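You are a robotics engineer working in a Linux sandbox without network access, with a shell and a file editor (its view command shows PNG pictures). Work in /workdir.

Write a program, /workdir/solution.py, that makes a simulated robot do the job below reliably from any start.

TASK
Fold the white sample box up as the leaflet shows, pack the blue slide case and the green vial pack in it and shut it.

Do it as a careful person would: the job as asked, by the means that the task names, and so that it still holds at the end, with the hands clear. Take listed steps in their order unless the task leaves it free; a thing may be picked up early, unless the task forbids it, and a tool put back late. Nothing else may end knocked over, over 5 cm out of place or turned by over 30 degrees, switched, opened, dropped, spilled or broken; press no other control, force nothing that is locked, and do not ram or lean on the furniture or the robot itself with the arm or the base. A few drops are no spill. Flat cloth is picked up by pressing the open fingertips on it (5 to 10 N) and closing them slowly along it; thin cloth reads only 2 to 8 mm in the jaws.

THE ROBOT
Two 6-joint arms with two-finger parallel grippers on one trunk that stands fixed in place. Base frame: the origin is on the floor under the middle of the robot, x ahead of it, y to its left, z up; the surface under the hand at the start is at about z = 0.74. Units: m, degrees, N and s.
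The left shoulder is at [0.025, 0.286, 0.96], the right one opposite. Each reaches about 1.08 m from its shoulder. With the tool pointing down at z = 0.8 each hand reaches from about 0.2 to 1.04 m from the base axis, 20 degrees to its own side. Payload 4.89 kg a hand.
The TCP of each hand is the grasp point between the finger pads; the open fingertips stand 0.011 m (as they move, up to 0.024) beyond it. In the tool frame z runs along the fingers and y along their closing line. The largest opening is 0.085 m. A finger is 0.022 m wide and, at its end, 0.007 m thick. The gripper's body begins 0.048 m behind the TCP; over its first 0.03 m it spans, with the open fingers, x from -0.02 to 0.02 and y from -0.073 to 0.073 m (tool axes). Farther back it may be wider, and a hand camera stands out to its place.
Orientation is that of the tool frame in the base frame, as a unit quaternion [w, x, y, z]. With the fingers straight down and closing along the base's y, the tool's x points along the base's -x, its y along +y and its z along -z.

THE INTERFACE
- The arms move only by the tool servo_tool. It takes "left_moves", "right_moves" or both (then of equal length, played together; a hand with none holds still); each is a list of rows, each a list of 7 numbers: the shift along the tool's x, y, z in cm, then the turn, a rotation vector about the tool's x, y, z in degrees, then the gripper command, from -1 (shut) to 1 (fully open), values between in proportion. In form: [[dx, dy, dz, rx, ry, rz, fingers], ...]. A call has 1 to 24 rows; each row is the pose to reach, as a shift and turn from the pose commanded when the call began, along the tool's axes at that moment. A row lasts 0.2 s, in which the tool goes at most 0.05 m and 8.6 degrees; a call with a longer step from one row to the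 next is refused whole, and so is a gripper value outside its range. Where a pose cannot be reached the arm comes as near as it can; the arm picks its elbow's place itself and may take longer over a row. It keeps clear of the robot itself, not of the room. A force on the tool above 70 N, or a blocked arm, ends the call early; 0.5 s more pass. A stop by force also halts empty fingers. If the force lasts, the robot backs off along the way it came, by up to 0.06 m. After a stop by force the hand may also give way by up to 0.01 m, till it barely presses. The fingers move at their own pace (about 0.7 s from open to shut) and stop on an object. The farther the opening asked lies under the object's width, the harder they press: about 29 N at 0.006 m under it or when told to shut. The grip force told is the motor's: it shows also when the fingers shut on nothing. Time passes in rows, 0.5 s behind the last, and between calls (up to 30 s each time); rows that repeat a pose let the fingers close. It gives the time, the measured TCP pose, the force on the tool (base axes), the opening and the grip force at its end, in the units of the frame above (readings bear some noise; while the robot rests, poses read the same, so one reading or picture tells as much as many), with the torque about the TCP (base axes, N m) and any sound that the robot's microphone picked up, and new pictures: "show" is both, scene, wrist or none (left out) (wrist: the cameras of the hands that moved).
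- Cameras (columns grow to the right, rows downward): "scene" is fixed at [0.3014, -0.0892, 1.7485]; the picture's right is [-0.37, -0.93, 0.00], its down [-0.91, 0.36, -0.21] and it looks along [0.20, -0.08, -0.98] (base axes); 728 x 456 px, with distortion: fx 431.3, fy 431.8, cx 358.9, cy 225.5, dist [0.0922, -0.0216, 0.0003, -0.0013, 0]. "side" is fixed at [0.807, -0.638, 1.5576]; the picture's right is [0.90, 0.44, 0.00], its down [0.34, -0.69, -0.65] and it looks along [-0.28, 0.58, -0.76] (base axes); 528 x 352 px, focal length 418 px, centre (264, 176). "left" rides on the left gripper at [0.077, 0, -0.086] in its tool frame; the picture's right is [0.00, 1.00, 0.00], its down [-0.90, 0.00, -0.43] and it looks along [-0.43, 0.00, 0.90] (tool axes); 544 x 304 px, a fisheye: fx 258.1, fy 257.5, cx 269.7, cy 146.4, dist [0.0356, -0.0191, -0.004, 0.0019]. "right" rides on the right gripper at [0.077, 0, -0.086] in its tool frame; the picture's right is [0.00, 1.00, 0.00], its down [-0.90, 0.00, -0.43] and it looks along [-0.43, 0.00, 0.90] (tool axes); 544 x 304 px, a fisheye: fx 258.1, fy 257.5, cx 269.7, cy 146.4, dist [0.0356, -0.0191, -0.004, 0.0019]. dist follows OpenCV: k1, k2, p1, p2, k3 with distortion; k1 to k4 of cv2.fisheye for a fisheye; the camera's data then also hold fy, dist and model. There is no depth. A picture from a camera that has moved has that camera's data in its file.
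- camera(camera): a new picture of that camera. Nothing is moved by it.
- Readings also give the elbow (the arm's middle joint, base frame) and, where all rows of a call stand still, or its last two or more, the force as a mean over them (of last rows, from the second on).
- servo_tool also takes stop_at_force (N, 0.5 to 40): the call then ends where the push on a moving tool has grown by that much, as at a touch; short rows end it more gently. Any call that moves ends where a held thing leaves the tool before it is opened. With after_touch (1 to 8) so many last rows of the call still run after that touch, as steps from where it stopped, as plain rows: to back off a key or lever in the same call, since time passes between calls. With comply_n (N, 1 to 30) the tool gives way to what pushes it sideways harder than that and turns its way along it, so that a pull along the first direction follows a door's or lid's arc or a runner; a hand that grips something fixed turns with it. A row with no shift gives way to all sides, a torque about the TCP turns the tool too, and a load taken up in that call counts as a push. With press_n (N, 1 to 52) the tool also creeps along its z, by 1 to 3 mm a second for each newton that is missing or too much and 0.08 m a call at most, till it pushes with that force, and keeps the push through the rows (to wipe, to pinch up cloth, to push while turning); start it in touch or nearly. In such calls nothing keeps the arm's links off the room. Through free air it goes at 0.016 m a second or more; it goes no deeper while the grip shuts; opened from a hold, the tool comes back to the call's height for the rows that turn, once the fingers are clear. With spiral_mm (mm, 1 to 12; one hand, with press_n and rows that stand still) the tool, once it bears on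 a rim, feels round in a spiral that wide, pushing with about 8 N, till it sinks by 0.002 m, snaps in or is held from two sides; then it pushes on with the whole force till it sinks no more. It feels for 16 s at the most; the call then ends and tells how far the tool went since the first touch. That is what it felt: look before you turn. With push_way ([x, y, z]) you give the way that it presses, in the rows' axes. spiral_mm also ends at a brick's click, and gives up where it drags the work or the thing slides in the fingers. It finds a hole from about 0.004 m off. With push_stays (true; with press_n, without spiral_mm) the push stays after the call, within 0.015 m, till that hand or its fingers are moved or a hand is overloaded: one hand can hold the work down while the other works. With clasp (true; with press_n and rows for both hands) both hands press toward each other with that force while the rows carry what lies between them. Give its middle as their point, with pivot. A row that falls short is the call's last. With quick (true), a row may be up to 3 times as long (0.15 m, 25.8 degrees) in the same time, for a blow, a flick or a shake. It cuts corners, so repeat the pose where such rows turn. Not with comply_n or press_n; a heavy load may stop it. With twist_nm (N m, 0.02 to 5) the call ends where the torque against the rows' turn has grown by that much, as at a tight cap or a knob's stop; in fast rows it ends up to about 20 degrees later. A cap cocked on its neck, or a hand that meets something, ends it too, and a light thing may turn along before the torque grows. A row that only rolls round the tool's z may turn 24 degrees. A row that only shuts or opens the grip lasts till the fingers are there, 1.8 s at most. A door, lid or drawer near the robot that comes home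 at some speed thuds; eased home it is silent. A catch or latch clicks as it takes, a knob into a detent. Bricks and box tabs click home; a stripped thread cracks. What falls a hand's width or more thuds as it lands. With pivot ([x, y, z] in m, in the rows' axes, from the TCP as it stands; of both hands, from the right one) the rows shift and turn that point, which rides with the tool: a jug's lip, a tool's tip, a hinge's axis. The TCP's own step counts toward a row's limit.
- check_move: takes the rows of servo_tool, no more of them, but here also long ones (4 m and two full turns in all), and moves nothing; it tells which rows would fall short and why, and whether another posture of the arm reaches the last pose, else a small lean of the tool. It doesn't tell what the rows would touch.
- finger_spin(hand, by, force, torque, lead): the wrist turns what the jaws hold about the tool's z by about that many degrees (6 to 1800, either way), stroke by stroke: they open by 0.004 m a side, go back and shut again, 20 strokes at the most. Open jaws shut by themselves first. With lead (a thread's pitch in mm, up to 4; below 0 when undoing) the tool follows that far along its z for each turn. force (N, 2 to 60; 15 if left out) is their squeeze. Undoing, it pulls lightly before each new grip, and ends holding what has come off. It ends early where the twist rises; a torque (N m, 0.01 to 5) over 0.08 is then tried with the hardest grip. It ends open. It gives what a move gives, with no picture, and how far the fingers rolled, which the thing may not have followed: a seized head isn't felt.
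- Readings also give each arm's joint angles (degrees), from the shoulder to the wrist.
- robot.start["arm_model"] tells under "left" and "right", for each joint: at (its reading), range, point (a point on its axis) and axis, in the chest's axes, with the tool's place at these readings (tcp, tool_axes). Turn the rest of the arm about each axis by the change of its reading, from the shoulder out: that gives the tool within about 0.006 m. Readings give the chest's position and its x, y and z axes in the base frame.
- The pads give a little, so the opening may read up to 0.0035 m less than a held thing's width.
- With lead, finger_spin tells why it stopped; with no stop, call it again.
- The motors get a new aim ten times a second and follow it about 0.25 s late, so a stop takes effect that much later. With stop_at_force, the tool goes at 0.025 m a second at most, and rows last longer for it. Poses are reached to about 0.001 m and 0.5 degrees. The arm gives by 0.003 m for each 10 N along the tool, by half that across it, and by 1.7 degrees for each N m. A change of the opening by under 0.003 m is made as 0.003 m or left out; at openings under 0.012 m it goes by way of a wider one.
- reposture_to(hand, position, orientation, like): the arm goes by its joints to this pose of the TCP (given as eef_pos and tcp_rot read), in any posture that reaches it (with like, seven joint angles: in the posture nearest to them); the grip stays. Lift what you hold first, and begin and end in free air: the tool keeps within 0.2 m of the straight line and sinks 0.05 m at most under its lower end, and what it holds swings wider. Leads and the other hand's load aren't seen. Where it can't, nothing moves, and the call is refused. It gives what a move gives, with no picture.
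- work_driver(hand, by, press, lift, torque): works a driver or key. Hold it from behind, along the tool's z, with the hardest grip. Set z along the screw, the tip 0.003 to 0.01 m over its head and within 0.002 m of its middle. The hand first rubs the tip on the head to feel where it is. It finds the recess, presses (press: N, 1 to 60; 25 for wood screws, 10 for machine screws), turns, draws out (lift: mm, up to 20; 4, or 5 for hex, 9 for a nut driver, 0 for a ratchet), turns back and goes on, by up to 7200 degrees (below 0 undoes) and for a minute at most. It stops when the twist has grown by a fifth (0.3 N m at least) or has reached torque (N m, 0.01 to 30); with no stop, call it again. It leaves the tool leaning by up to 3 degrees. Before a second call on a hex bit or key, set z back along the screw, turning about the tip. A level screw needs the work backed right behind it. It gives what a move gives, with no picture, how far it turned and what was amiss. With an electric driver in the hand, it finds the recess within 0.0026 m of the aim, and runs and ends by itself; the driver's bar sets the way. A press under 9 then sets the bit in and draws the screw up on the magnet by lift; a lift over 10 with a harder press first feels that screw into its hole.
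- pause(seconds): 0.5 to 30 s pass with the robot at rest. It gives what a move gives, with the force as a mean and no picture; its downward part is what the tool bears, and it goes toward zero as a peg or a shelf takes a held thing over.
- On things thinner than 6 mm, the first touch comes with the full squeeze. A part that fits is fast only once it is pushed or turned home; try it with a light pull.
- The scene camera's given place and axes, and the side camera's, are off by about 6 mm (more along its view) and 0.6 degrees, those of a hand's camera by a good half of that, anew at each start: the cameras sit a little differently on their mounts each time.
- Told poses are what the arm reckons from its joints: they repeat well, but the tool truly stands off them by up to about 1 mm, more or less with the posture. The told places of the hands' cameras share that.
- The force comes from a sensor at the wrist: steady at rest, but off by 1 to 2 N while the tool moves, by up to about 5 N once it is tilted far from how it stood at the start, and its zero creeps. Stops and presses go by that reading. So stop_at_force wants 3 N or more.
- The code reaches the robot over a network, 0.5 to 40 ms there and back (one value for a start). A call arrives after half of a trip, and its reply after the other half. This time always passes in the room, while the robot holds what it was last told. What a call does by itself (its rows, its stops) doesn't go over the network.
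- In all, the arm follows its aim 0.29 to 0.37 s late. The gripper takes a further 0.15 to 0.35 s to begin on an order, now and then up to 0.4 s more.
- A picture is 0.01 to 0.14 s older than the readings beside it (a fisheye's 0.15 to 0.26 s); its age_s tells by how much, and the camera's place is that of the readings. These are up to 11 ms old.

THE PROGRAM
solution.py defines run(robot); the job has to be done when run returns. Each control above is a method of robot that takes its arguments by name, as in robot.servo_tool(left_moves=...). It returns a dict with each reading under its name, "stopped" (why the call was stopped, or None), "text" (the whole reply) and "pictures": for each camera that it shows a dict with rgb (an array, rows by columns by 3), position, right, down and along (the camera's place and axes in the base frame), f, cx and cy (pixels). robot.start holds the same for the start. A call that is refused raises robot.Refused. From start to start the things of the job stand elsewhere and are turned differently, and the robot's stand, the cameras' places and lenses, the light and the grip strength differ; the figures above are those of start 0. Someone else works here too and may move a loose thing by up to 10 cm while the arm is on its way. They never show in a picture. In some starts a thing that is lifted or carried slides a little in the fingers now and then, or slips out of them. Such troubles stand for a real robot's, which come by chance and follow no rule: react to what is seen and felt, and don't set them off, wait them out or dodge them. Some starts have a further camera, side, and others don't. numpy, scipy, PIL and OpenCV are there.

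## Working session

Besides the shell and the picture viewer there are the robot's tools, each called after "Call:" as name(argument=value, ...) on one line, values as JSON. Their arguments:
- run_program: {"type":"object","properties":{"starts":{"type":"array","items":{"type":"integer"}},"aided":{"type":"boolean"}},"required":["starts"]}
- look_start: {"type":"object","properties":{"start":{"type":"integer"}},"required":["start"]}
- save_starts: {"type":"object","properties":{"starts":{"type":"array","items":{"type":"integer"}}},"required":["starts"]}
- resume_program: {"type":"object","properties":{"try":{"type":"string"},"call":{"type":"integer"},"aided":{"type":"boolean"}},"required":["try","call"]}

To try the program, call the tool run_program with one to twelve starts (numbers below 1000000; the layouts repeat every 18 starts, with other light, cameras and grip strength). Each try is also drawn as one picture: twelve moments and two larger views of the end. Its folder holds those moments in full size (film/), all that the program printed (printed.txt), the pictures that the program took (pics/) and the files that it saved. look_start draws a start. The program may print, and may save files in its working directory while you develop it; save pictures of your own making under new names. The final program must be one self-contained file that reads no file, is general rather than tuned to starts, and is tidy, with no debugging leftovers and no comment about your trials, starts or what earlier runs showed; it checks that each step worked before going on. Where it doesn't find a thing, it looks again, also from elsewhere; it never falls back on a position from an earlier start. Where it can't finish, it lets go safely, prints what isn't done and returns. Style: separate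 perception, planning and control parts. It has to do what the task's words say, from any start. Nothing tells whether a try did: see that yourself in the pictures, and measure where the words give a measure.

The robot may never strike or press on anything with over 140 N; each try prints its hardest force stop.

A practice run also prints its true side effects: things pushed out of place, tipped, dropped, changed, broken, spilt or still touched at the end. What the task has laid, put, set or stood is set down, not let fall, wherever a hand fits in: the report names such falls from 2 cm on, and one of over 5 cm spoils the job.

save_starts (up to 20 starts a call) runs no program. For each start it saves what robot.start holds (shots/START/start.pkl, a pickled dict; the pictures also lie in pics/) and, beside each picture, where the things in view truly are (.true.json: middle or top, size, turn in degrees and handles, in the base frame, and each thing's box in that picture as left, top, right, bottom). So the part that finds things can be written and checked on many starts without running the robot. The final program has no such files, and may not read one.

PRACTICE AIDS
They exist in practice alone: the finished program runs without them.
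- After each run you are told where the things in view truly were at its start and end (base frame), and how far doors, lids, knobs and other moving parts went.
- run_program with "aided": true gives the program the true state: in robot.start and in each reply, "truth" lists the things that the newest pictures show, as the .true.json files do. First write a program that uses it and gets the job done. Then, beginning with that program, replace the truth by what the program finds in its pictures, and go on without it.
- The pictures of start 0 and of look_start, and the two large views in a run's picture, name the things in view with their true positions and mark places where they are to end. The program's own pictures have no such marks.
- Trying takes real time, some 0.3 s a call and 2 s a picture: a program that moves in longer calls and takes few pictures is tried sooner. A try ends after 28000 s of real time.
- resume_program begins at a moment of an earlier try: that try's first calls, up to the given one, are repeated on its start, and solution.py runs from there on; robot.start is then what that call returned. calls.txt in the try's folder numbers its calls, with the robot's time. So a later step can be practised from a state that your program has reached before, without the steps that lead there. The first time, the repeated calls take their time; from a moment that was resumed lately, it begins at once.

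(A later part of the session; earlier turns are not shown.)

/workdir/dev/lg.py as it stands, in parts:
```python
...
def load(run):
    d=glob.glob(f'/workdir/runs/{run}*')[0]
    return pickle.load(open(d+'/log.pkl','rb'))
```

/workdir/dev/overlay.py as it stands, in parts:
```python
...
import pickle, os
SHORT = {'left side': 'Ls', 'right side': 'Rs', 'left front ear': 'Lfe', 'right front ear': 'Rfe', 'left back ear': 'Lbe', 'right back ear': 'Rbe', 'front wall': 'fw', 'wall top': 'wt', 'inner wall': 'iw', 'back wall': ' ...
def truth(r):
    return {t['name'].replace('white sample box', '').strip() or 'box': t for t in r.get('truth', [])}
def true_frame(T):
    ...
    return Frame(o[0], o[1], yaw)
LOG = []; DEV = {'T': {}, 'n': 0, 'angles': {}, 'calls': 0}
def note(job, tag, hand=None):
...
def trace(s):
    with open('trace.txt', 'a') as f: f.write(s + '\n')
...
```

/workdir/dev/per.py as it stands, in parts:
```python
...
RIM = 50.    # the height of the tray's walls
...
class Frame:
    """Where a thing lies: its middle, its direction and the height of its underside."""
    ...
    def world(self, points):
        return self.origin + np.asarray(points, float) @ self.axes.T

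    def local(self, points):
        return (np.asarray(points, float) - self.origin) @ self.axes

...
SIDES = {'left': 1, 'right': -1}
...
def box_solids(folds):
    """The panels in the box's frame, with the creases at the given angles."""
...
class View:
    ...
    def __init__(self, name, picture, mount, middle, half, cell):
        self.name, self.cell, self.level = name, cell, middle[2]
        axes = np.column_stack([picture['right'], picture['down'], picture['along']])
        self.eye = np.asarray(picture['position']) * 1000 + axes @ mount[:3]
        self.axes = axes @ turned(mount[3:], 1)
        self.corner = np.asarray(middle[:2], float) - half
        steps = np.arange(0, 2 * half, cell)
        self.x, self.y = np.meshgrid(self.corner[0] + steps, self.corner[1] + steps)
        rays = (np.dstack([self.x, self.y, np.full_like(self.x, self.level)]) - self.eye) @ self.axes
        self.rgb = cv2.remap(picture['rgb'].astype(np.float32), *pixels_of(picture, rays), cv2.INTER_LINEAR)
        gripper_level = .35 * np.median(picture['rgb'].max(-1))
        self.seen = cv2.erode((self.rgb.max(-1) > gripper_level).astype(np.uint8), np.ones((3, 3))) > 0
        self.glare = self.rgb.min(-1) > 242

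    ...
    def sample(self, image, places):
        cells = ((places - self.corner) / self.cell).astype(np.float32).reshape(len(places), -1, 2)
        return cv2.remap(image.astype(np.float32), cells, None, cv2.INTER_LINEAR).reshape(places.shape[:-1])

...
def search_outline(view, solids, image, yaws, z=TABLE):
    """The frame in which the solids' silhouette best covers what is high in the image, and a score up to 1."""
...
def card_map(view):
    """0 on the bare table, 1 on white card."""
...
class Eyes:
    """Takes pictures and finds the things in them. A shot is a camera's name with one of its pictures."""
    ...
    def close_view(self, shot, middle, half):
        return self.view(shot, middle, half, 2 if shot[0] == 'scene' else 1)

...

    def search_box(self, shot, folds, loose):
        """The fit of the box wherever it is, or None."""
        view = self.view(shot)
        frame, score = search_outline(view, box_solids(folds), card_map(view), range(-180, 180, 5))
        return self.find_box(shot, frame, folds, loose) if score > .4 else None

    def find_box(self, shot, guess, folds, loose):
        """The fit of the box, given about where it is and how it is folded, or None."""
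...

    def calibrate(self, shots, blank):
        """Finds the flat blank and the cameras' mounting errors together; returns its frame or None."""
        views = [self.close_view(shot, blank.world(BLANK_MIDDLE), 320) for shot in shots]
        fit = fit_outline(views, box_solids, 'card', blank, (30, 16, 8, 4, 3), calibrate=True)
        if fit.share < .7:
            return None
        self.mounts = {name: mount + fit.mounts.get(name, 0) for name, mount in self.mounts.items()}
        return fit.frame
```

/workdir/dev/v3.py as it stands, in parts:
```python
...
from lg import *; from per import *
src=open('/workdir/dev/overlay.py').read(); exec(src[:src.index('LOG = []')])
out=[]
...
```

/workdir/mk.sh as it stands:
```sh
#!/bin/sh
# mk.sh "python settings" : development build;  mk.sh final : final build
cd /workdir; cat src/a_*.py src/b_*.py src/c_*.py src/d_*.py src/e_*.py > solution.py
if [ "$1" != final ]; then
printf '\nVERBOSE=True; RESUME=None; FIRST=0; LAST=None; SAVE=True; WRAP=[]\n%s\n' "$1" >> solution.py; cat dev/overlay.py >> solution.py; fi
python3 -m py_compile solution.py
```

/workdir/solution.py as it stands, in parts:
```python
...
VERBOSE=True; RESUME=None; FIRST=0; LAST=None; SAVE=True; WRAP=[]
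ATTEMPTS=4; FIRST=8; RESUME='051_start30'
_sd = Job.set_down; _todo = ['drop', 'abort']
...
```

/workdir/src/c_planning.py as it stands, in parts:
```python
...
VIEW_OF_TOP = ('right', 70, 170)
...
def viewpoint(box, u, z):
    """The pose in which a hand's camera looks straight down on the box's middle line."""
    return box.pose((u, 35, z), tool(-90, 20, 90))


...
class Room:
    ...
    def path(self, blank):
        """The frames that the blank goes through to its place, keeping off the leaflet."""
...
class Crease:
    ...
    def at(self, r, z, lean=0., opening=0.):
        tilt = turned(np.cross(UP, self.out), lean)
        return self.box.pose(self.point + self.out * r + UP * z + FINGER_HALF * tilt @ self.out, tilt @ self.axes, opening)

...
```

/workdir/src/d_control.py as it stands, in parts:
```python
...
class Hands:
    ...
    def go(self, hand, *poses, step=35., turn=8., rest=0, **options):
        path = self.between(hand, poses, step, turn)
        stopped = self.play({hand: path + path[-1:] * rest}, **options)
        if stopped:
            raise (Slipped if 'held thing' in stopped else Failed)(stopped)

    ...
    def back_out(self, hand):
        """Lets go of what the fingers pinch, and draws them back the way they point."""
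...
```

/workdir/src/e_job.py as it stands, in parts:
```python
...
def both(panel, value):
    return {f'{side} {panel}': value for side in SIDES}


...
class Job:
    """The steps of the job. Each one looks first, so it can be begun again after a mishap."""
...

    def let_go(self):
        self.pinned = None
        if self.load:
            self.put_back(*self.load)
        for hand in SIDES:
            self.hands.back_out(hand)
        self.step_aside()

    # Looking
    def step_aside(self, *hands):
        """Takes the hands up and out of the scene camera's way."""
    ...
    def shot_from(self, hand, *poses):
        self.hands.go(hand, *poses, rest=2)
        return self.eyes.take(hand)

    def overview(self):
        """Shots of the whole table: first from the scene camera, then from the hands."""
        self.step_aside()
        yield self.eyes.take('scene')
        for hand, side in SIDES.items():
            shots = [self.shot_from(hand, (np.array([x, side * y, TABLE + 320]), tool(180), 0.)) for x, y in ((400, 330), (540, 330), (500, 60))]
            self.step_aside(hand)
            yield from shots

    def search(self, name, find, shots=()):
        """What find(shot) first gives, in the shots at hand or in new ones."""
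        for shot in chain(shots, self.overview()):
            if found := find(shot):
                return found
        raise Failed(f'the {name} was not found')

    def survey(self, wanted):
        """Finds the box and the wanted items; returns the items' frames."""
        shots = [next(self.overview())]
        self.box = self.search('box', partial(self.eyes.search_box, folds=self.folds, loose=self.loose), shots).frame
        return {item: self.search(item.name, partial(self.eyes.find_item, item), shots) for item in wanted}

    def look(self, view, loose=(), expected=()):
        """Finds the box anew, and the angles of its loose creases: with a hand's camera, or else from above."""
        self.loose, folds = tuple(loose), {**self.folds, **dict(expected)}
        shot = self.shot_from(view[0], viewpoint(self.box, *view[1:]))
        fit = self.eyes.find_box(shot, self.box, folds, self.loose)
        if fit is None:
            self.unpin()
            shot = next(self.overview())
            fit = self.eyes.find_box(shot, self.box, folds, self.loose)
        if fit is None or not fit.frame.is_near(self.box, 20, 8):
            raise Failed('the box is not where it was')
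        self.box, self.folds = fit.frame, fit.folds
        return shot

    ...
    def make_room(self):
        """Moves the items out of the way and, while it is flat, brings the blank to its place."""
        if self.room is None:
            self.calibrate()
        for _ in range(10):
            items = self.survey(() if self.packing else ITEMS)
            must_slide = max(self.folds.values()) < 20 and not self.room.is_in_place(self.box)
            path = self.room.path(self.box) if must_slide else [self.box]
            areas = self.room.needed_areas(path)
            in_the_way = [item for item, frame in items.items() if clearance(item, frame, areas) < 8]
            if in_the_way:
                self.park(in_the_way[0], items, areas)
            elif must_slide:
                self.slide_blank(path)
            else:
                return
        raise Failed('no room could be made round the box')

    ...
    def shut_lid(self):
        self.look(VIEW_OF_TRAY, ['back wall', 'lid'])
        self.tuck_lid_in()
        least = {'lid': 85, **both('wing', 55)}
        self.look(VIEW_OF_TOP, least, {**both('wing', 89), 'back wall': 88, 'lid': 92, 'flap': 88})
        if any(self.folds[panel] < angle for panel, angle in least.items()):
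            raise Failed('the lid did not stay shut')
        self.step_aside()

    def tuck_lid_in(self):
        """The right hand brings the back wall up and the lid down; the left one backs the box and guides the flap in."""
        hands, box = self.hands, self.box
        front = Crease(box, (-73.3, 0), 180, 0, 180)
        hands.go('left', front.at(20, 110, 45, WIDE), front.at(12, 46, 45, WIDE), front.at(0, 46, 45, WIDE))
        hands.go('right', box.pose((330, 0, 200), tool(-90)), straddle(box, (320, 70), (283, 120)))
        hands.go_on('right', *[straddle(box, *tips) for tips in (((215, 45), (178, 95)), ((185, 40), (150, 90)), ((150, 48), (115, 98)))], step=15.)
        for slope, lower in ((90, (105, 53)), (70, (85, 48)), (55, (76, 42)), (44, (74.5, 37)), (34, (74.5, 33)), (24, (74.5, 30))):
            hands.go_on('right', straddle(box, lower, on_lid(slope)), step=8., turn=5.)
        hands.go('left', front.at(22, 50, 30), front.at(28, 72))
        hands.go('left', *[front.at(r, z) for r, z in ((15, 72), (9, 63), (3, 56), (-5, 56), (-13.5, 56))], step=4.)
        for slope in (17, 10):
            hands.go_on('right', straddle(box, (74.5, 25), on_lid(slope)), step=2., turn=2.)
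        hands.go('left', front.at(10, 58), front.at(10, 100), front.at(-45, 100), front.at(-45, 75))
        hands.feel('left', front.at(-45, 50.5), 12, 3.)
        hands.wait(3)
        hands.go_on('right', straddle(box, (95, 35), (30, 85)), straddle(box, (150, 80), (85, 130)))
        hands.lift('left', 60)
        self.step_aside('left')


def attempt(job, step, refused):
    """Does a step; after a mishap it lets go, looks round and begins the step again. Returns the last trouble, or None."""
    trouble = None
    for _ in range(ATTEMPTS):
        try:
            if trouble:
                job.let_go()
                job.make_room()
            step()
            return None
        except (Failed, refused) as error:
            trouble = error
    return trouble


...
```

View /workdir/dev/v.png

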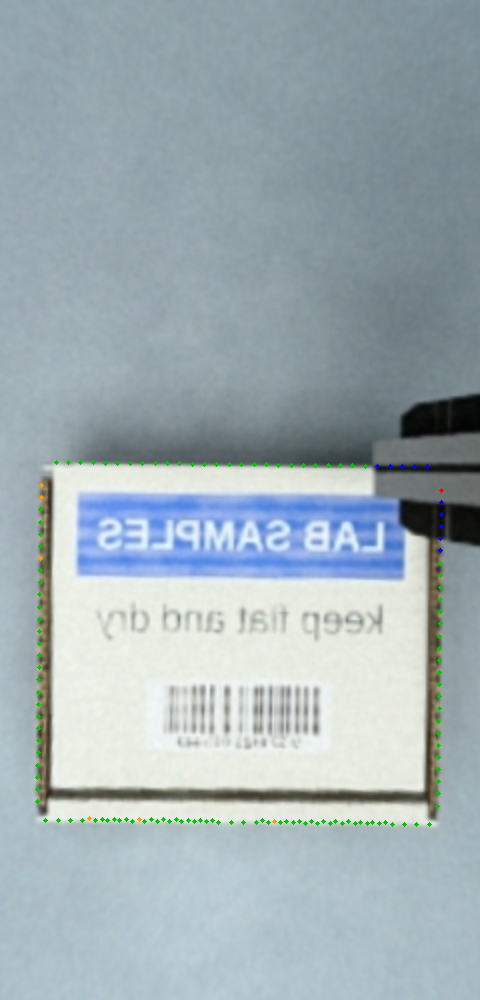

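View /workdir/dev/w.png

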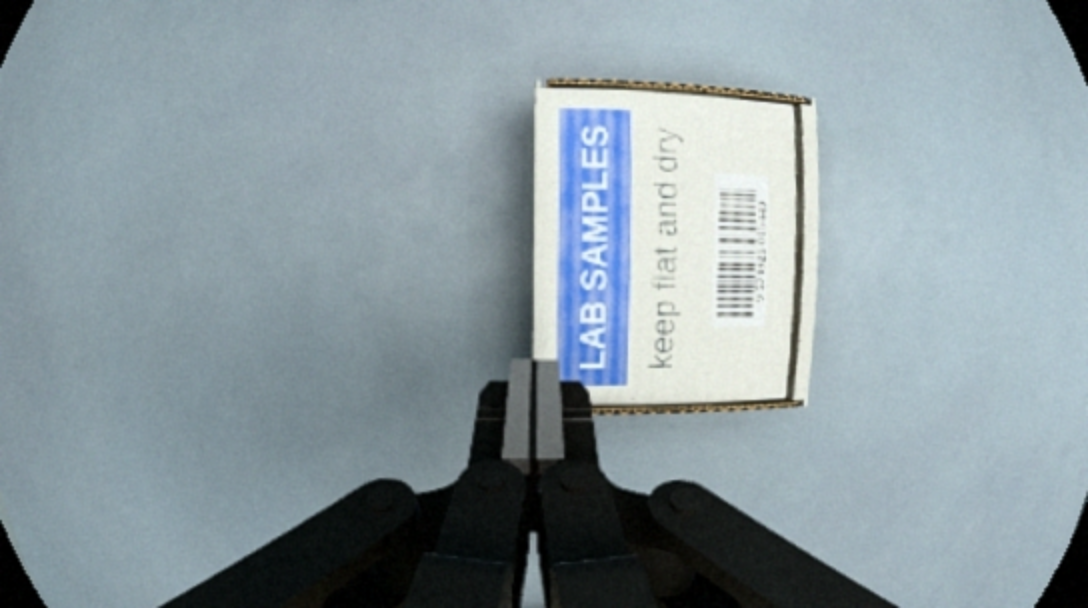

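```bash
cd /workdir && cat dev/lg.py && cat > dev/slit.py <<'EOF'
import sys,glob,os; sys.path.insert(0,'/workdir/dev')
from lg import *; from per import *
src=open('/workdir/dev/overlay.py').read(); exec(src[:src.index('LOG = []')])
tiles=[]
for d in sorted(glob.glob('/workdir/runs/04[0-9]_*')+glob.glob('/workdir/runs/05*')):
    run=os.path.basename(d)
    try: L=load(run)
    except Exception as e: continue
    eyes=Eyes(None); eyes.mounts=L['mounts']
    for e in L['log']:
        if e.get('step')!=9 or not e['truth'] or e['camera']!='right': continue
        T=truth(e)
        if 'lid' not in T or T['lid']['now']<30: continue
        box=true_frame(T); shot=(e['camera'],e['picture'])
        view=eyes.close_view(shot,box.world((0,0,RIM)),130)
        places=box.world([[(u,v,RIM) for v in range(-60,61,4)] for u in range(-90,-40)])[...,:2]
        prof=np.percentile(view.sample(view.rgb.sum(2),places),75,axis=1).astype(np.float32)
        closed=cv2.morphologyEx(prof[None],cv2.MORPH_CLOSE,np.ones((1,11)))[0]
        r=prof/closed
        print(run,e['call'],'cam',np.round(box.local(view.eye)),'lid',T['lid']['now'],'bw',T.get('back wall',{}).get('now'),'ratio %.2f at u=%d'%(r.min(),r.argmin()-90))
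        pl=box.world([[(u,v,RIM) for u in range(-100,100)] for v in range(-100,100)])[...,:2]
        tiles.append(np.dstack([view.sample(view.rgb[...,k],pl) for k in range(3)]).clip(0,255).astype(np.uint8))
while len(tiles)%6: tiles.append(tiles[0]*0)
cv2.imwrite('/workdir/dev/v.png',np.vstack([np.hstack(tiles[i:i+6]) for i in range(0,len(tiles),6)])[...,::-1])
EOF
python3 dev/slit.py
```

```text
import pickle, sys, glob, numpy as np
sys.path.insert(0,'/workdir')
def load(run):
    d=glob.glob(f'/workdir/runs/{run}*')[0]
    return pickle.load(open(d+'/log.pkl','rb'))
048_start16 6 cam [249.   4. 275.] lid 82.7 bw 86.4 ratio 1.00 at u=-90
048_start16 8 cam [199.   4. 254.] lid 82.7 bw 86.4 ratio 1.00 at u=-66
048_start16 10 cam [150.   3. 340.] lid 82.7 bw 86.4 ratio 1.00 at u=-60
048_start16 17 cam [251.   4. 273.] lid 89.9 bw 87.1 ratio 0.99 at u=-77
048_start16 19 cam [201.   4. 255.] lid 89.9 bw 87.1 ratio 0.99 at u=-42
048_start16 21 cam [151.   4. 340.] lid 89.9 bw 87.1 ratio 0.98 at u=-67
048_start16 28 cam [251.   4. 275.] lid 93.3 bw 87.4 ratio 0.44 at u=-62
048_start16 30 cam [201.   3. 255.] lid 93.3 bw 87.4 ratio 0.41 at u=-62
048_start16 32 cam [151.   3. 340.] lid 93.3 bw 87.4 ratio 0.40 at u=-61
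049_start21 345 cam [153.  -1. 346.] lid 92.7 bw 87.3 ratio 0.59 at u=-62
049_start21 378 cam [151.  -0. 347.] lid 93.3 bw 87.4 ratio 0.51 at u=-62
049_start26 339 cam [150.  -0. 349.] lid 93.0 bw 87.4 ratio 0.47 at u=-62
049_start31 316 cam [152.  -3. 346.] lid 93.0 bw 87.4 ratio 0.52 at u=-63
050_start20 336 cam [ 72.   0. 301.] lid 92.9 bw 87.4 ratio 0.34 at u=-63
050_start22 319 cam [ 69.   3. 293.] lid 93.0 bw 87.4 ratio 0.30 at u=-64
050_start24 353 cam [ 67.   1. 298.] lid 92.6 bw 87.3 ratio 0.24 at u=-62
050_start25 316 cam [ 73.   2. 306.] lid 92.7 bw 87.3 ratio 0.25 at u=-63
051_start27 335 cam [ 74.  -2. 297.] lid 92.8 bw 87.3 ratio 0.37 at u=-62
051_start28 334 cam [ 68.   3. 294.] lid 92.8 bw 87.3 ratio 0.36 at u=-63
051_start29 318 cam [ 70.  -2. 302.] lid 93.0 bw 87.4 ratio 0.45 at u=-62
051_start30 304 cam [ 71.  -1. 296.] lid 92.5 bw 87.3 ratio 0.28 at u=-63
052_start30 93 cam [ 71.  -1. 297.] lid 93.3 bw 87.4 ratio 0.33 at u=-62
```

View /workdir/dev/v.png

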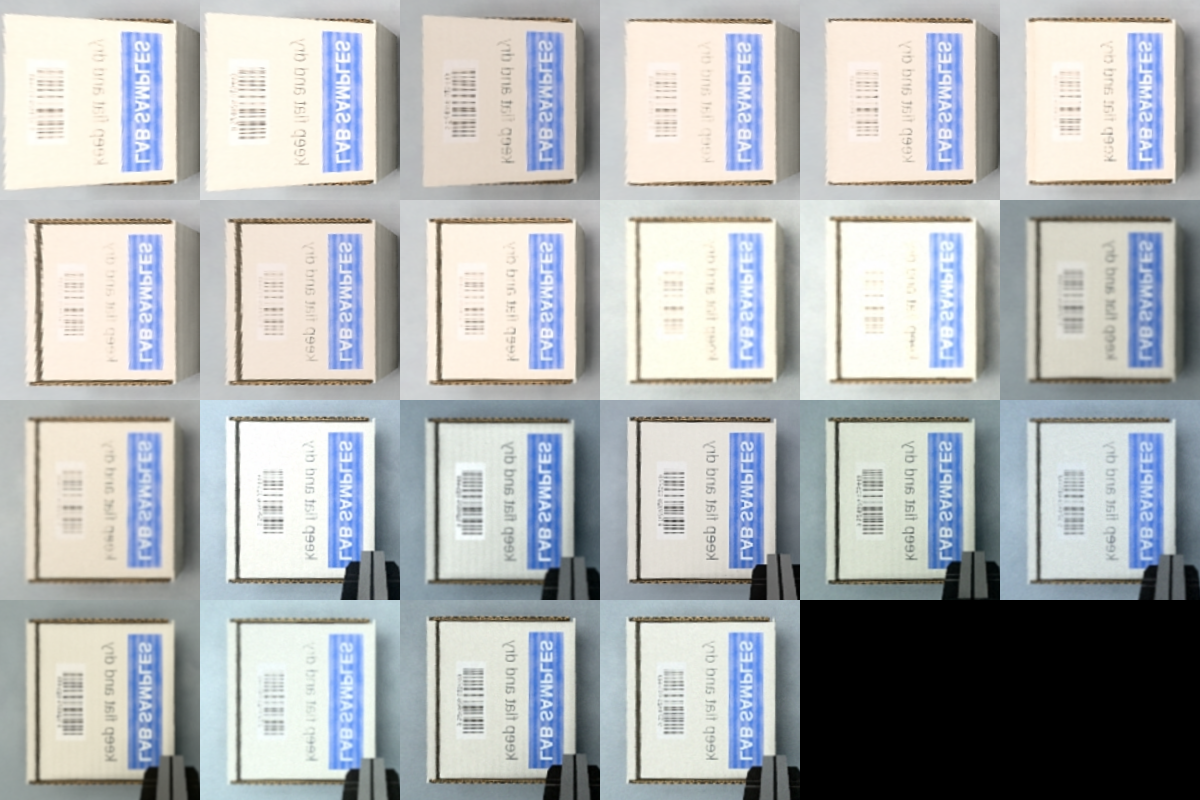

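```bash
cd /workdir && cp -r src bak/src_$(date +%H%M) && python3 - <<'EOF'
import re
p='src/b_perception.py'; s=open(p).read()
s=s.replace('''    def search_box(self, shot, folds, loose):
        """The fit of the box wherever it is, or None."""
        view = self.view(shot)
        frame, score = search_outline(view, box_solids(folds), card_map(view), range(-180, 180, 5))
''','''    def search_box(self, shot, folds, loose, yaws):
        """The fit of the box wherever it is, or None."""
        view = self.view(shot)
        frame, score = search_outline(view, box_solids(folds), card_map(view), yaws)
''')
s=s.replace('''    def calibrate(self, shots, blank):''','''    def lid_is_flush(self, shot, box):
        """Whether the dark slit between the lid and the front wall shows. Seen from behind, a lid that is ajar hides it."""
        view = self.close_view(shot, box.world((0, 0, RIM)), 130)
        places = box.world([[(u, v, RIM) for v in range(-60, 61, 4)] for u in range(-90, -38)])[..., :2]
        brightness = np.percentile(view.sample(view.rgb.sum(2), places), 75, axis=1).astype(np.float32)[None]
        return np.any(brightness < .8 * cv2.morphologyEx(brightness, cv2.MORPH_CLOSE, np.ones((1, 11))))

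    def calibrate(self, shots, blank):''')
open(p,'w').write(s)
p='src/e_job.py'; s=open(p).read()
s=s.replace('''        for hand in SIDES:
            self.hands.back_out(hand)
        self.step_aside()
''','''        for hand in [*SIDES] * 2:    # one arm may be in the other's way at first
            with suppress(Failed):
                self.hands.back_out(hand)
                self.step_aside(hand)
''')
s=s.replace('''        """Finds the box and the wanted items; returns the items' frames."""
        shots = [next(self.overview())]
        self.box = self.search('box', partial(self.eyes.search_box, folds=self.folds, loose=self.loose), shots).frame
''','''        """Finds the box and the wanted items; returns the items' frames. Once folded, the box looks alike from all sides."""
        shots = [next(self.overview())]
        yaws = range(-180, 180, 5) if self.is_flat() else self.box.yaw + np.arange(-40, 41, 5)
        self.box = self.search('box', partial(self.eyes.search_box, folds=self.folds, loose=self.loose, yaws=yaws), shots).frame
''')
s=s.replace("must_slide = max(self.folds.values()) < 20 and not","must_slide = self.is_flat() and not")
s=s.replace('''    def let_go(self):''','''    def is_flat(self):
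        return max(self.folds.values()) < 20

    def let_go(self):''')
s=s.replace('''        least = {'lid': 85, **both('wing', 55)}
        self.look(VIEW_OF_TOP, least, {**both('wing', 89), 'back wall': 88, 'lid': 92, 'flap': 88})
        if any(self.folds[panel] < angle for panel, angle in least.items()):
''','''        shot = self.look(VIEW_OF_TOP, ['back wall', 'lid'], {**both('wing', 89), 'back wall': 88, 'lid': 92, 'flap': 88})
        if not self.eyes.lid_is_flush(shot, self.box):
''')
open(p,'w').write(s)
EOF
cat src/a_*.py src/b_*.py > dev/per.py
cat > dev/slit2.py <<'EOF'
import sys,glob,os; sys.path.insert(0,'/workdir/dev')
from lg import *; from per import *
src=open('/workdir/dev/overlay.py').read(); exec(src[:src.index('LOG = []')])
def both(panel, value): return {f'{side} {panel}': value for side in SIDES}
for d in sorted(glob.glob('/workdir/runs/04[8-9]_*')+glob.glob('/workdir/runs/05*')):
    run=os.path.basename(d); L=load(run)
    eyes=Eyes(None); eyes.mounts=L['mounts']
    for e in L['log']:
        if e.get('step')!=9 or not e['truth'] or e['camera']!='right': continue
        T=truth(e)
        if 'lid' not in T or T['lid']['now']<30: continue
        box=true_frame(T); shot=(e['camera'],e['picture'])
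        if box.local(np.array(e['picture']['position'])*1000)[0]>160: continue
        folds={**e['folds'],**both('wing', 89), 'back wall': 88, 'lid': 92, 'flap': 88}
        g=Frame(**e['box'])
        for loose in (['back wall','lid'],['lid']):
            f=eyes.find_box(shot,g,folds,loose)
            print(run,e['call'],T['lid']['now'],'guess',np.round(box.local(g.origin)[:2]),None if f is None else ('%.2f'%f.share,np.round(box.local(f.frame.origin)[:2],1).tolist(),round(f.folds['back wall']),round(f.folds['lid']),eyes.lid_is_flush(shot,f.frame)),eyes.lid_is_flush(shot,g))
EOF
python3 dev/slit2.py
```

```text
048_start16 10 82.7 guess [-0. -0.] ('0.72', [-4.6, 0.7], 81, 87, np.False_) False
048_start16 10 82.7 guess [-0. -0.] ('0.76', [-0.6, 0.7], 88, 82, np.False_) False
048_start16 21 89.9 guess [-0. -0.] ('0.88', [-1.3, 0.5], 90, 92, np.False_) False
048_start16 21 89.9 guess [-0. -0.] ('0.88', [-1.3, 0.5], 88, 92, np.False_) False
048_start16 32 93.3 guess [-0. -0.] ('0.91', [-0.5, 1.1], 90, 92, np.True_) True
048_start16 32 93.3 guess [-0. -0.] ('0.91', [-0.5, 1.1], 88, 92, np.True_) True
049_start21 345 92.7 guess [ 2. -0.] ('0.71', [0.9, 0.1], 85, 84, np.True_) True
049_start21 345 92.7 guess [ 2. -0.] ('0.64', [-2.5, 1.5], 88, 92, np.True_) True
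049_start21 378 93.3 guess [ 1. -1.] None True
049_start21 378 93.3 guess [ 1. -1.] None True
049_start26 339 93.0 guess [2. 0.] ('0.82', [-1.7, 1.8], 86, 92, np.True_) True
049_start26 339 93.0 guess [2. 0.] ('0.81', [-1.7, 1.8], 88, 92, np.True_) True
049_start31 316 93.0 guess [ 2. -1.] ('0.56', [6.3, -1.1], 91, 77, np.True_) True
049_start31 316 93.0 guess [ 2. -1.] ('0.59', [-6.2, -1.9], 88, 92, np.True_) True
050_start20 336 92.9 guess [ 3. -0.] ('0.87', [1.5, -0.7], 92, 78, np.True_) True
050_start20 336 92.9 guess [ 3. -0.] ('0.94', [-0.9, -0.4], 88, 92, np.True_) True
050_start22 319 93.0 guess [2. 1.] ('0.93', [-1.6, 0.7], 88, 92, np.True_) True
050_start22 319 93.0 guess [2. 1.] ('0.93', [-1.5, 0.7], 88, 92, np.True_) True
050_start24 353 92.6 guess [ 2. -0.] ('0.96', [0.2, 0.1], 88, 92, np.True_) True
050_start24 353 92.6 guess [ 2. -0.] ('0.94', [0.4, 0.1], 88, 92, np.True_) True
050_start25 316 92.7 guess [ 3. -0.] ('0.81', [-1.1, 0.7], 87, 81, np.True_) True
050_start25 316 92.7 guess [ 3. -0.] ('0.86', [-1.0, 0.6], 88, 92, np.True_) True
051_start27 335 92.8 guess [ 2. -1.] ('0.94', [0.1, 0.8], 88, 92, np.True_) True
051_start27 335 92.8 guess [ 2. -1.] ('0.73', [13.3, 0.7], 88, 92, np.True_) True
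051_start28 334 92.8 guess [1. 1.] ('0.72', [12.6, 1.1], 90, 92, np.True_) True
051_start28 334 92.8 guess [1. 1.] ('0.94', [-0.9, 1.2], 88, 92, np.True_) True
051_start29 318 93.0 guess [2. 0.] ('0.94', [-0.0, 0.9], 88, 84, np.True_) True
051_start29 318 93.0 guess [2. 0.] ('0.95', [0.0, 0.9], 88, 92, np.True_) True
051_start30 304 92.5 guess [ 2. -0.] ('0.92', [-0.4, -0.5], 87, 92, np.True_) True
051_start30 304 92.5 guess [ 2. -0.] ('0.92', [-0.2, -0.5], 88, 92, np.True_) True
052_start30 93 93.3 guess [3. 0.] ('0.83', [1.9, -0.4], 90, 78, np.True_) True
052_start30 93 93.3 guess [3. 0.] ('0.90', [-1.0, -0.3], 88, 82, np.True_) True
```

```bash
cd /workdir && python3 - <<'EOF'
p='src/e_job.py'; s=open(p).read()
s=s.replace('''        shot = self.look(VIEW_OF_TOP, ['back wall', 'lid'], {**both('wing', 89), 'back wall': 88, 'lid': 92, 'flap': 88})
        if not self.eyes.lid_is_flush(shot, self.box):
''','''        if not self.eyes.lid_is_flush(self.shot_of_box(*VIEW_OF_TOP), self.box):
            self.look(VIEW_OF_TOP, self.loose, {'back wall': 88, 'lid': 88})
''')
s=s.replace("shot = self.shot_from(view[0], viewpoint(self.box, *view[1:]))","shot = self.shot_of_box(*view)")
s=s.replace('''    def overview(self):''','''    def shot_of_box(self, hand, u, z):
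        return self.shot_from(hand, viewpoint(self.box, u, z))

    def overview(self):''')
open(p,'w').write(s)
EOF
grep -n "== 8\|== 9" -A1 runs/051_start30/trace.txt | cut -c1-150; grep -n "== 9" -B3 runs/051_start30/trace.txt | cut -c1-150; sed -n 236,242p runs/051_start30/calls.txt | cut -c1-150; sed -n 275,282p runs/051_start30/calls.txt | cut -c1-150; grep -n "" runs/052_start30/calls.txt | sed -n '238,242p;304,310p' | cut -c1-120
```

```text
234:== 8 pack the slide case and the vial pack
235-c240 499s l [-10.2, 35.2, 189.8] F[0.1, -0.0, 0.6] w0 Ls=90 Lfe=90 Rfe=90 Lbe=94 fw=89 wt=93 iw=86 bw=43 Lw=89 Rw=86 flap=49
--
278:== 9 shut the lid
279-c279 576s l [-10.7, 35.5, 190.2] F[-0.1, 0.4, 0.6] w0 Ls=90 Rs=90 Lfe=90 Rfe=90 Lbe=94 Rbe=95 fw=89 wt=93 iw=86 bw=43 Lw=89
275-c277 573s l [-10.1, 34.8, 190.2] F[-0.2, 0.3, 0.4] w0 Ls=90 Rs=90 Lfe=90 Rfe=90 Lbe=94 Rbe=95 fw=89 wt=93 iw=86 bw=43 Lw=89
276-  box left share 0.80 err [0.6, -0.1],-0.5 at 543,7,-89 bw 42/42.8
277-  green left at 570,-1,3,91 true [570.0, -1.0, 3.0] 91.0 tilt 0
278:== 9 shut the lid
236 489.8 s servo_tool
237 493.4 s servo_tool
238 493.4 s camera
239 495.6 s servo_tool
240 499.3 s servo_tool
241 499.3 s camera
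242 505.2 s servo_tool
275 564.3 s servo_tool
276 569.1 s servo_tool
277 573.4 s servo_tool
278 573.5 s camera
279 575.5 s servo_tool
280 575.6 s camera
281 580.3 s servo_tool
282 584.1 s servo_tool
238:238 493.4 s camera
239:239 495.6 s servo_tool
240:240 499.4 s servo_tool
241:241 499.4 s camera
242:242 505.4 s servo_tool
304:304 633.9 s servo_tool
305:305 638.2 s servo_tool
306:306 638.3 s camera
307:307 640.6 s servo_tool
308:308 640.7 s camera
309:309 646.1 s servo_tool
310:310 649.9 s servo_tool
```

```bash
cd /workdir && python3 - <<'EOF' > dev/t_bad.txt
s=open('src/e_job.py').read()
f=s[s.index('    def tuck_lid_in'):s.index('def attempt')]
import textwrap
f=textwrap.dedent(f).replace('def tuck_lid_in','def bad_tuck')
f=f.replace("    hands.go('left', *[front.at(r, z) for r, z in ((15, 72), (9, 63), (3, 56), (-5, 56), (-13.5, 56))], step=4.)\n","")
print("FIRST=8; RESUME='051_start30'")
print(f)
print('''
N=[0,0]; _good=Job.tuck_lid_in; _fl=Eyes.lid_is_flush
def _tk(self):
    N[0]+=1
    return bad_tuck(self) if N[0]==1 else _good(self)
Job.tuck_lid_in=_tk
def _lf(self,shot,box):
    r=_fl(self,shot,box); trace(f'  flush {r}')
    if r:
        N[1]+=1
        if N[1]==1: return False
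    return r
Eyes.lid_is_flush=_lf
''')
EOF
./mk.sh "$(cat dev/t_bad.txt)"
```

```text
(no output)
```

Call:
resume_program(try="051_start30", call=239, aided=true)

```text
start 30: the program ran to its end; ended at 832 s after 151 calls; force stops 0; side effects: none; picture: runs/053_start30/film.png
truly, at the start (base frame, m): white sample box middle [0.444, -0.048, 0.741], turned -132.0 degrees; blue slide case middle [0.358, 0.222, 0.749], turned 143.0 degrees; white sample box inside top [0.445, -0.049, 0.743], turned -132.0 degrees; green vial pack middle [0.394, -0.34, 0.749], turned -83.0 degrees; white sample box right lid wing middle [0.52, -0.246, 0.741], turned to 0.0 degrees (shut 90.0, open 0.0); white sample box lid flap middle [0.645, -0.231, 0.741], turned to 0.0 degrees (shut 90.0, open 0.0); white sample box right back ear middle [0.443, -0.19, 0.741], turned to 0.0 degrees (shut 90.0, open 0.0); white sample box lid middle [0.581, -0.173, 0.741], turned to 0.0 degrees (shut 90.0, open 0.0); white sample box left side middle [0.515, 0.03, 0.741], turned to -0.0 degrees (shut 90.0, open 0.0); white sample box left front ear middle [0.443, 0.096, 0.741], turned to -0.0 degrees (shut 90.0, open 0.0); white sample box left back ear middle [0.585, -0.034, 0.741], turned to 0.0 degrees (shut 90.0, open 0.0); box leaflet middle [0.905, 0.016, 0.873], turned -101.0 degrees; white sample box back wall middle [0.515, -0.113, 0.741], turned to -0.0 degrees (shut 90.0, open 0.0); white sample box right side middle [0.373, -0.126, 0.741], turned to -0.0 degrees (shut 90.0, open 0.0); white sample box left lid wing middle [0.648, -0.105, 0.741], turned to 0.0 degrees (shut 90.0, open 0.0); white sample box front wall middle [0.373, 0.016, 0.741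], turned to -0.0 degrees (shut 90.0, open 0.0)
truly, at the end (base frame, m): white sample box middle [0.544, 0.012, 0.741], turned -179.0 degrees; blue slide case middle [0.507, 0.015, 0.752], turned 90.0 degrees; white sample box inside top [0.544, 0.011, 0.743], turned -179.0 degrees; green vial pack middle [0.571, 0.012, 0.752], turned -90.0 degrees
truly, parts that move: white sample box right lid wing turns from 90 (shut) to 0 (open) degrees: 0 at the start, 0 to 87.7 on the way, 87.7 at the end; white sample box lid flap turns from 90 (shut) to 0 (open) degrees: 0 at the start, 0 to 92.3 on the way, 86.6 at the end; white sample box right back ear turns from 90 (shut) to 0 (open) degrees: 0 at the start, 0 to 94.9 on the way, 89.4 at the end; white sample box lid turns from 90 (shut) to 0 (open) degrees: 0 at the start, 0 to 93 on the way, 93 at the end; white sample box left side turns from 90 (shut) to 0 (open) degrees: -0 at the start, -0 to 89.6 on the way, 89.5 at the end; white sample box left front ear turns from 90 (shut) to 0 (open) degrees: -0 at the start, -0 to -0 on the way, -0 at the end; white sample box left back ear turns from 90 (shut) to 0 (open) degrees: 0 at the start, 0 to 94.4 on the way, 89.4 at the end; white sample box back wall turns from 90 (shut) to 0 (open) degrees: -0 at the start, -0 to 90.7 on the way, 87.3 at the end
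576s c37 == 8 Ls=90 Rs=90 Rfe=90 Lbe=94 Rbe=95 fw=89 wt=93 iw=86 bw=43 Lw=89 flap=49 box[0, 0],0
626s c64 !! the lid did not stay shut Lbe=89 Rbe=89 bw=52 lid=54 Rw=86 flap=20 box[1, 0],0
686s c94 !! the box was not found  box[1, 0],1
832s c151 == 9  box[-2, 0],0
832s c151 DONE  box[-2, 0],0
```

```bash
cd /workdir && sed -n '/== 9/,$p' runs/053_start30/trace.txt | cut -c1-200 | sed 's/Ls=90 //; s/Rs=90 //; s/Lfe=90 //; s/Rfe=90 //; s/fw=.. wt=93 iw=86//'
```

```text
== 9 shut the lid
c38 578s l [-9.8, 35.3, 190.3] F[0.0, 0.3, 0.4] w0 Lbe=94 Rbe=95  bw=43 Lw=89 flap=49
  box left share 0.78 err [0.2, -0.2],-0.5 at 543,7,-89 bw 38/42.8 lid 6/0.4
c40 584s l [-80.7, -0.3, 38.4] F[0.5, -1.0, -1.0] w85 Lbe=94 Rbe=95  bw=42 Lw=89 Rw=86
c41 587s r [301.4, -0.5, 94.6] F[-2.8, 2.8, 0.9] w62 Lbe=94 Rbe=95  bw=42 Rw=86 flap=49
c42 590s r [196.1, -0.1, 69.8] F[-2.0, 2.6, 1.0] w62 Rbe=95  bw=46 Lw=89 Rw=86 flap=49
c43 591s r [167.0, -0.2, 64.6] F[-2.5, 3.1, 0.6] w62 Rbe=95  bw=54 lid=2 Lw=89 Rw=86 flap=49
c44 592s r [132.4, -0.5, 73.4] F[-2.0, 3.1, 0.6] w62 Lbe=94 Rbe=95  bw=69 lid=2 Lw=89 Rw=86 flap=49
c45 594s r [88.5, 0.3, 78.2] F[-1.8, 3.1, 0.2] w62 Lbe=94 Rbe=95  bw=90 lid=4 Lw=89 Rw=86 flap=49
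c46 595s r [70.0, -0.0, 74.5] F[-0.7, 3.0, 1.2] w62 Lbe=94 Rbe=95  bw=91 lid=19 Lw=89 Rw=86
c47 596s r [58.7, 0.5, 69.3] F[0.1, 2.7, 1.1] w63 Lbe=94 Rbe=95  bw=91 lid=34 Lw=89 Rw=86
c48 598s r [54.1, 0.0, 63.2] F[-0.4, 2.8, 1.3] w67 Lbe=94 Rbe=95  bw=91 lid=44 Lw=89 Rw=86 flap=49
c49 599s r [50.8, 0.3, 57.9] F[-0.4, 3.1, 2.4] w67 Lbe=94 Rbe=95  bw=91 lid=55 Lw=89 Rw=87 flap=49
c50 600s r [48.4, 0.2, 52.2] F[-1.0, 0.7, 1.9] w67 Lbe=94 Rbe=95  bw=91 lid=65 Lw=89 Rw=88 flap=49
c51 602s l [-111.8, 0.4, 72.4] F[-0.1, 0.3, -0.2] w0 Lbe=94 Rbe=95  bw=91 lid=65 Lw=89 Rw=88 flap=49
c52 604s r [46.8, -0.3, 45.7] F[-0.7, 2.6, 2.6] w70 Lbe=94 Rbe=95  bw=91 lid=71 Lw=89 Rw=88 flap=49
c53 605s r [45.7, 0.5, 43.5] F[-0.1, 1.2, 1.6] w68 Lbe=94 Rbe=95  bw=91 lid=78 Lw=89 Rw=88 flap=49
c54 607s l [-39.3, 0.3, 76.0] F[-0.4, 0.2, 0.0] w0 Lbe=94 Rbe=95  bw=91 lid=78 Lw=89 Rw=88 flap=49
c55 610s l [-38.0, 0.4, 54.3] F[0.5, -0.5, 7.2] w0 Lbe=94 Rbe=95  bw=89 lid=90 Lw=89 Rw=88 flap=7
c57 615s r [62.0, 0.4, 60.2] F[-2.0, 1.6, -0.4] w82 Lbe=94 Rbe=95  bw=89 lid=90 Lw=89 Rw=88 flap=2
c58 616s r [117.3, -0.4, 104.6] F[-1.7, 1.5, -0.2] w82 Rbe=95  bw=89 lid=90 Lw=89 Rw=88
c59 617s l [-39.0, -0.2, 110.9] F[-0.5, 0.0, -0.4] w0 Lbe=89 Rbe=89  bw=84 lid=70 Lw=89 Rw=88 flap=18
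c60 622s l [-514.4, -135.1, 252.1] F[-0.7, 0.1, 0.0] w0 Lbe=89 Rbe=89  bw=51 lid=53 Lw=89 Rw=86 flap=20
c61 624s r [70.0, 35.0, 169.6] F[0.5, 0.2, -0.8] w0 Lbe=89 Rbe=89  bw=52 lid=54 Lw=89 Rw=86 flap=20
  flush True
c63 626s r [70.0, 35.1, 169.6] F[0.7, -0.2, -0.8] w0 Lbe=89 Rbe=89  bw=52 lid=54 Lw=89 Rw=86 flap=20
  box right share 0.67 err [-0.8, -0.1],-0.3 at 544,11,-90 bw 85/52.3 lid 4/53.7
  !! the lid did not stay shut
c65 630s l [-510.5, -136.8, 252.9] F[-0.4, -0.2, -0.4] w0 Lbe=89 Rbe=89  bw=52 lid=54 Lw=89 Rw=86 flap=20
c66 632s l [-510.6, -136.9, 263.2] F[0.1, 0.7, -0.2] w0 Lbe=89 Rbe=89  bw=52 lid=54 Lw=89 Rw=86 flap=20
c67 633s l [-510.5, -139.3, 249.9] F[-0.5, -0.4, -0.4] w0 Lbe=89 Rbe=89  bw=52 lid=54 Lw=89 Rw=86 flap=20
c68 634s r [73.3, 34.6, 170.7] F[0.6, 0.2, -0.6] w0 Lbe=89 Rbe=89  bw=52 lid=54 Lw=89 Rw=86 flap=20
c69 635s r [72.8, 34.9, 180.5] F[0.2, 0.1, -0.4] w0 Lbe=89 Rbe=89  bw=52 lid=54 Lw=89 Rw=86 flap=20
c70 639s r [529.9, -147.4, 251.4] F[-0.0, -0.1, -0.6] w0 
c71 640s l [-510.3, -138.9, 250.9] F[0.1, -0.3, -0.6] w0 
c72 641s l [-510.3, -139.1, 261.1] F[-0.0, -0.2, -0.3] w0 
c73 642s l [-510.3, -138.9, 249.4] F[-0.2, 0.1, 0.2] w0 
c74 643s r [529.6, -147.3, 252.6] F[0.1, -0.3, -0.4] w0 
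c75 644s r [529.7, -147.4, 262.3] F[0.2, -0.3, -0.5] w0 
c76 645s r [528.7, -148.2, 250.4] F[-0.2, -0.1, -0.1] w0 
c77 646s l [-510.2, -138.9, 249.4] F[0.2, -0.2, 0.1] w0 r [528.7, -148.3, 250.5] F[0.2, 0.2, -0.3] w0 
  box scene None
c79 652s l [-510.2, -138.9, 249.4] F[0.1, -0.3, 0.3] w0 r [528.7, -148.3, 250.5] F[-0.2, 0.1, -0.4] w0 
  box scene None
c81 658s l [-320.6, -141.9, 319.4] F[-0.7, 0.3, -0.1] w0  flap=20
c83 660s l [-319.1, -1.0, 319.4] F[-0.6, 0.1, -0.1] w0  flap=20
c85 662s l [-49.3, -44.8, 319.2] F[-0.5, -0.3, 0.0] w0 Lbe=89 Rbe=89  bw=52 lid=54 Lw=89 Rw=86 flap=20
c87 666s l [-510.2, -139.6, 249.7] F[-0.1, 0.2, -0.5] w0 
  box left None
  box left None
c88 677s r [339.0, -146.2, 319.9] F[0.5, 0.2, -0.5] w0 Rbe=89 bw=52 lid=54 Lw=89 Rw=86 flap=20
c90 679s r [340.3, -5.9, 319.1] F[0.1, -0.2, -0.5] w0 Lbe=89 Rbe=89 bw=52 lid=54 Lw=89 Rw=86 flap=20
c92 682s r [69.5, -44.5, 320.0] F[-0.1, 0.0, -0.4] w0 Lbe=89 Rbe=89  bw=52 lid=54 Lw=89 Rw=86 flap=20
c94 686s r [528.7, -148.0, 250.8] F[-0.2, 0.0, -0.7] w0 
  box right None
  box right None
  box right None
  !! the box was not found
c95 700s l [-510.8, -139.2, 250.8] F[-0.0, -0.4, 0.0] w0 
c96 701s l [-510.8, -139.3, 260.8] F[-0.2, 0.5, 0.1] w0 
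c97 702s l [-510.7, -139.3, 250.2] F[0.0, 0.1, -0.1] w0 
c98 703s r [529.3, -147.9, 251.4] F[-0.4, 0.0, -0.6] w0 
c99 704s r [529.4, -148.0, 261.2] F[0.3, -0.2, -0.6] w0 
c100 705s r [528.6, -148.5, 250.0] F[-0.1, 0.2, -0.7] w0 
c101 706s l [-510.7, -139.4, 251.2] F[-0.1, -0.2, -0.1] w0 
c102 707s l [-510.4, -139.4, 260.6] F[0.0, 0.3, -0.1] w0 
c103 708s l [-510.5, -139.4, 250.5] F[-0.3, 0.1, -0.2] w0 
c104 710s r [529.3, -148.0, 251.0] F[-0.1, 0.3, -0.5] w0 
c105 711s r [529.2, -148.4, 260.7] F[-0.1, 0.1, -0.9] w0 
c106 712s r [529.0, -148.4, 250.1] F[-0.1, -0.1, 0.0] w0 
c107 713s l [-510.5, -139.4, 250.5] F[-0.4, 0.5, -0.2] w0 r [529.0, -148.4, 250.1] F[0.0, 0.0, 0.1] w0 
  box scene None
c109 719s l [-510.5, -139.4, 250.5] F[-0.2, 0.3, -0.1] w0 r [529.0, -148.4, 250.1] F[-0.2, -0.4, -0.1] w0 
  box scene None
c111 726s l [-320.6, -141.3, 320.7] F[-0.7, -0.3, -0.5] w0  flap=20
c113 728s l [-318.8, -1.7, 319.8] F[-0.3, -0.2, -0.2] w0  flap=20
c115 731s l [-49.6, -45.3, 321.2] F[-0.7, 0.2, -0.3] w0 Lbe=89 Rbe=89  bw=52 lid=54 Lw=89 Rw=86 flap=20
c117 735s l [-510.4, -138.8, 250.0] F[-0.2, -0.2, 0.1] w0 
  box left None
  box left None
c118 746s r [339.3, -146.6, 320.5] F[0.6, -0.1, -0.3] w0 Rbe=89 bw=52 lid=54 Lw=89 Rw=86 flap=20
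c120 748s r [341.4, -5.8, 321.2] F[0.4, -0.0, -0.3] w0 Lbe=89 Rbe=89 bw=52 lid=54 Lw=89 Rw=86 flap=20
c122 751s r [70.0, -42.7, 321.9] F[0.6, 0.4, -0.2] w0 Lbe=89 Rbe=89  bw=52 lid=54 Lw=89 Rw=86 flap=20
c124 755s r [529.6, -149.8, 250.0] F[0.0, 0.3, -0.6] w0 
  box right None
  box right None
  box right share 0.62  at 546,10,-89 bw 91/ lid -6/
c125 775s l [-9.6, 34.8, 189.8] F[0.1, 0.3, 0.5] w0 Lbe=89 Rbe=89  bw=52 lid=54 Lw=89 Rw=86 flap=20
  box left share 0.84 err [0.1, 0.1],-0.1 at 544,10,-89 bw 91/52.3 lid 5/53.8
c127 780s l [-81.0, 0.4, 38.2] F[0.2, -0.7, -0.8] w85 Lbe=89 Rbe=89  bw=52 lid=54 Lw=89 Rw=86 flap=20
c128 784s r [302.2, -1.4, 94.6] F[-2.5, 2.9, 0.7] w62 Lbe=89 Rbe=89  bw=52 lid=54 Lw=89 Rw=86 flap=20
c129 787s r [197.2, -1.4, 69.9] F[-2.4, 3.2, 0.3] w62 Lbe=89 Rbe=89  bw=52 lid=54 Lw=89 Rw=86 flap=20
c130 788s r [168.0, -1.3, 65.0] F[-2.4, 3.5, 0.3] w62 Lbe=89 Rbe=89  bw=52 lid=54 Lw=89 Rw=86 flap=20
c131 789s r [133.2, -1.2, 72.7] F[-2.1, 2.8, 0.4] w62 Lbe=89 Rbe=89  bw=52 lid=54 Lw=89 Rw=86 flap=20
c132 791s r [89.4, -1.3, 79.0] F[-2.6, 3.4, 0.6] w62 Lbe=89 Rbe=89  bw=59 lid=54 Lw=89 Rw=86 flap=20
c133 792s r [70.5, -0.7, 74.9] F[-1.6, 4.0, 2.8] w63 Lbe=89 Rbe=89  bw=72 lid=58 Lw=89 Rw=86 flap=20
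c134 794s r [60.2, -0.8, 68.6] F[-0.3, 3.2, 2.4] w62 Lbe=89 Rbe=89  bw=84 lid=54 Lw=89 Rw=86 flap=20
c135 795s r [54.6, -1.2, 62.9] F[-0.7, 2.6, 0.8] w67 Lbe=89 Rbe=89  bw=84 lid=54 Lw=89 Rw=86 flap=20
c136 798s r [51.3, -0.7, 57.1] F[0.4, 2.9, 2.1] w67 Lbe=89 Rbe=89  bw=86 lid=63 Lw=89 Rw=87 flap=20
c137 799s r [48.3, -1.0, 51.1] F[-1.3, 2.4, 0.8] w70 Lbe=89 Rbe=89  bw=86 lid=71 Lw=89 Rw=88 flap=20
c138 801s l [-112.5, 0.8, 72.4] F[0.4, -0.0, -0.5] w0 Lbe=89 Rbe=89  bw=86 lid=71 Lw=89 Rw=88 flap=20
c139 805s l [-72.5, 0.2, 54.3] F[-4.9, 0.4, -0.3] w0 Lbe=89 Rbe=89  bw=84 lid=68 Lw=89 Rw=87 flap=86
c140 806s r [48.3, -0.5, 46.6] F[1.5, 3.0, 4.0] w68 Lbe=89 Rbe=89  bw=86 lid=78 Lw=89 Rw=88 flap=92
c141 808s r [46.8, -0.5, 44.1] F[0.9, 2.4, 4.3] w68 Lbe=89 Rbe=89  bw=86 lid=82 Lw=88 Rw=88 flap=92
c142 810s l [-39.0, 0.7, 75.1] F[-0.2, -0.2, 0.0] w0 Lbe=89 Rbe=89  bw=86 lid=83 Lw=88 Rw=88 flap=92
c143 812s l [-39.3, 0.5, 51.1] F[0.1, -0.0, 0.8] w0 Lbe=89 Rbe=89 fw=89 wt=93 iw=87 bw=87 lid=93 Lw=88 Rw=88 flap=87
c145 817s r [62.1, -0.6, 59.9] F[-2.0, 2.1, 0.2] w82 Lbe=89 Rbe=89 fw=89 wt=93 iw=87 bw=87 lid=93 Lw=88 Rw=88 flap=87
c146 819s r [117.7, -1.6, 103.6] F[-1.6, 2.1, -0.3] w82 Lbe=89 Rbe=89 fw=89 wt=93 iw=87 bw=87 lid=93 Lw=88 Rw=88 flap=87
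c147 820s l [-39.2, 0.3, 110.8] F[-0.1, 0.5, -0.7] w0 Lbe=89 Rbe=89 fw=89 wt=93 iw=87 bw=87 lid=93 Lw=88 Rw=88 flap=87
c148 824s l [-511.4, -137.6, 251.8] F[0.6, 0.3, -0.6] w0 Lbe=89 Rbe=89 fw=89 wt=93 iw=87 bw=87 lid=93 Lw=88 Rw=88 flap=87
c149 827s r [70.0, 33.7, 169.4] F[0.6, 0.2, -0.6] w0 Lbe=89 Rbe=89 fw=89 wt=93 iw=87 bw=87 lid=93 Lw=88 Rw=88 flap=87
  flush True
c151 832s l [-511.4, -137.4, 251.8] F[0.1, -0.0, -0.2] w0 r [528.4, -151.9, 250.1] F[-0.5, 0.0, -0.6] w0 
```

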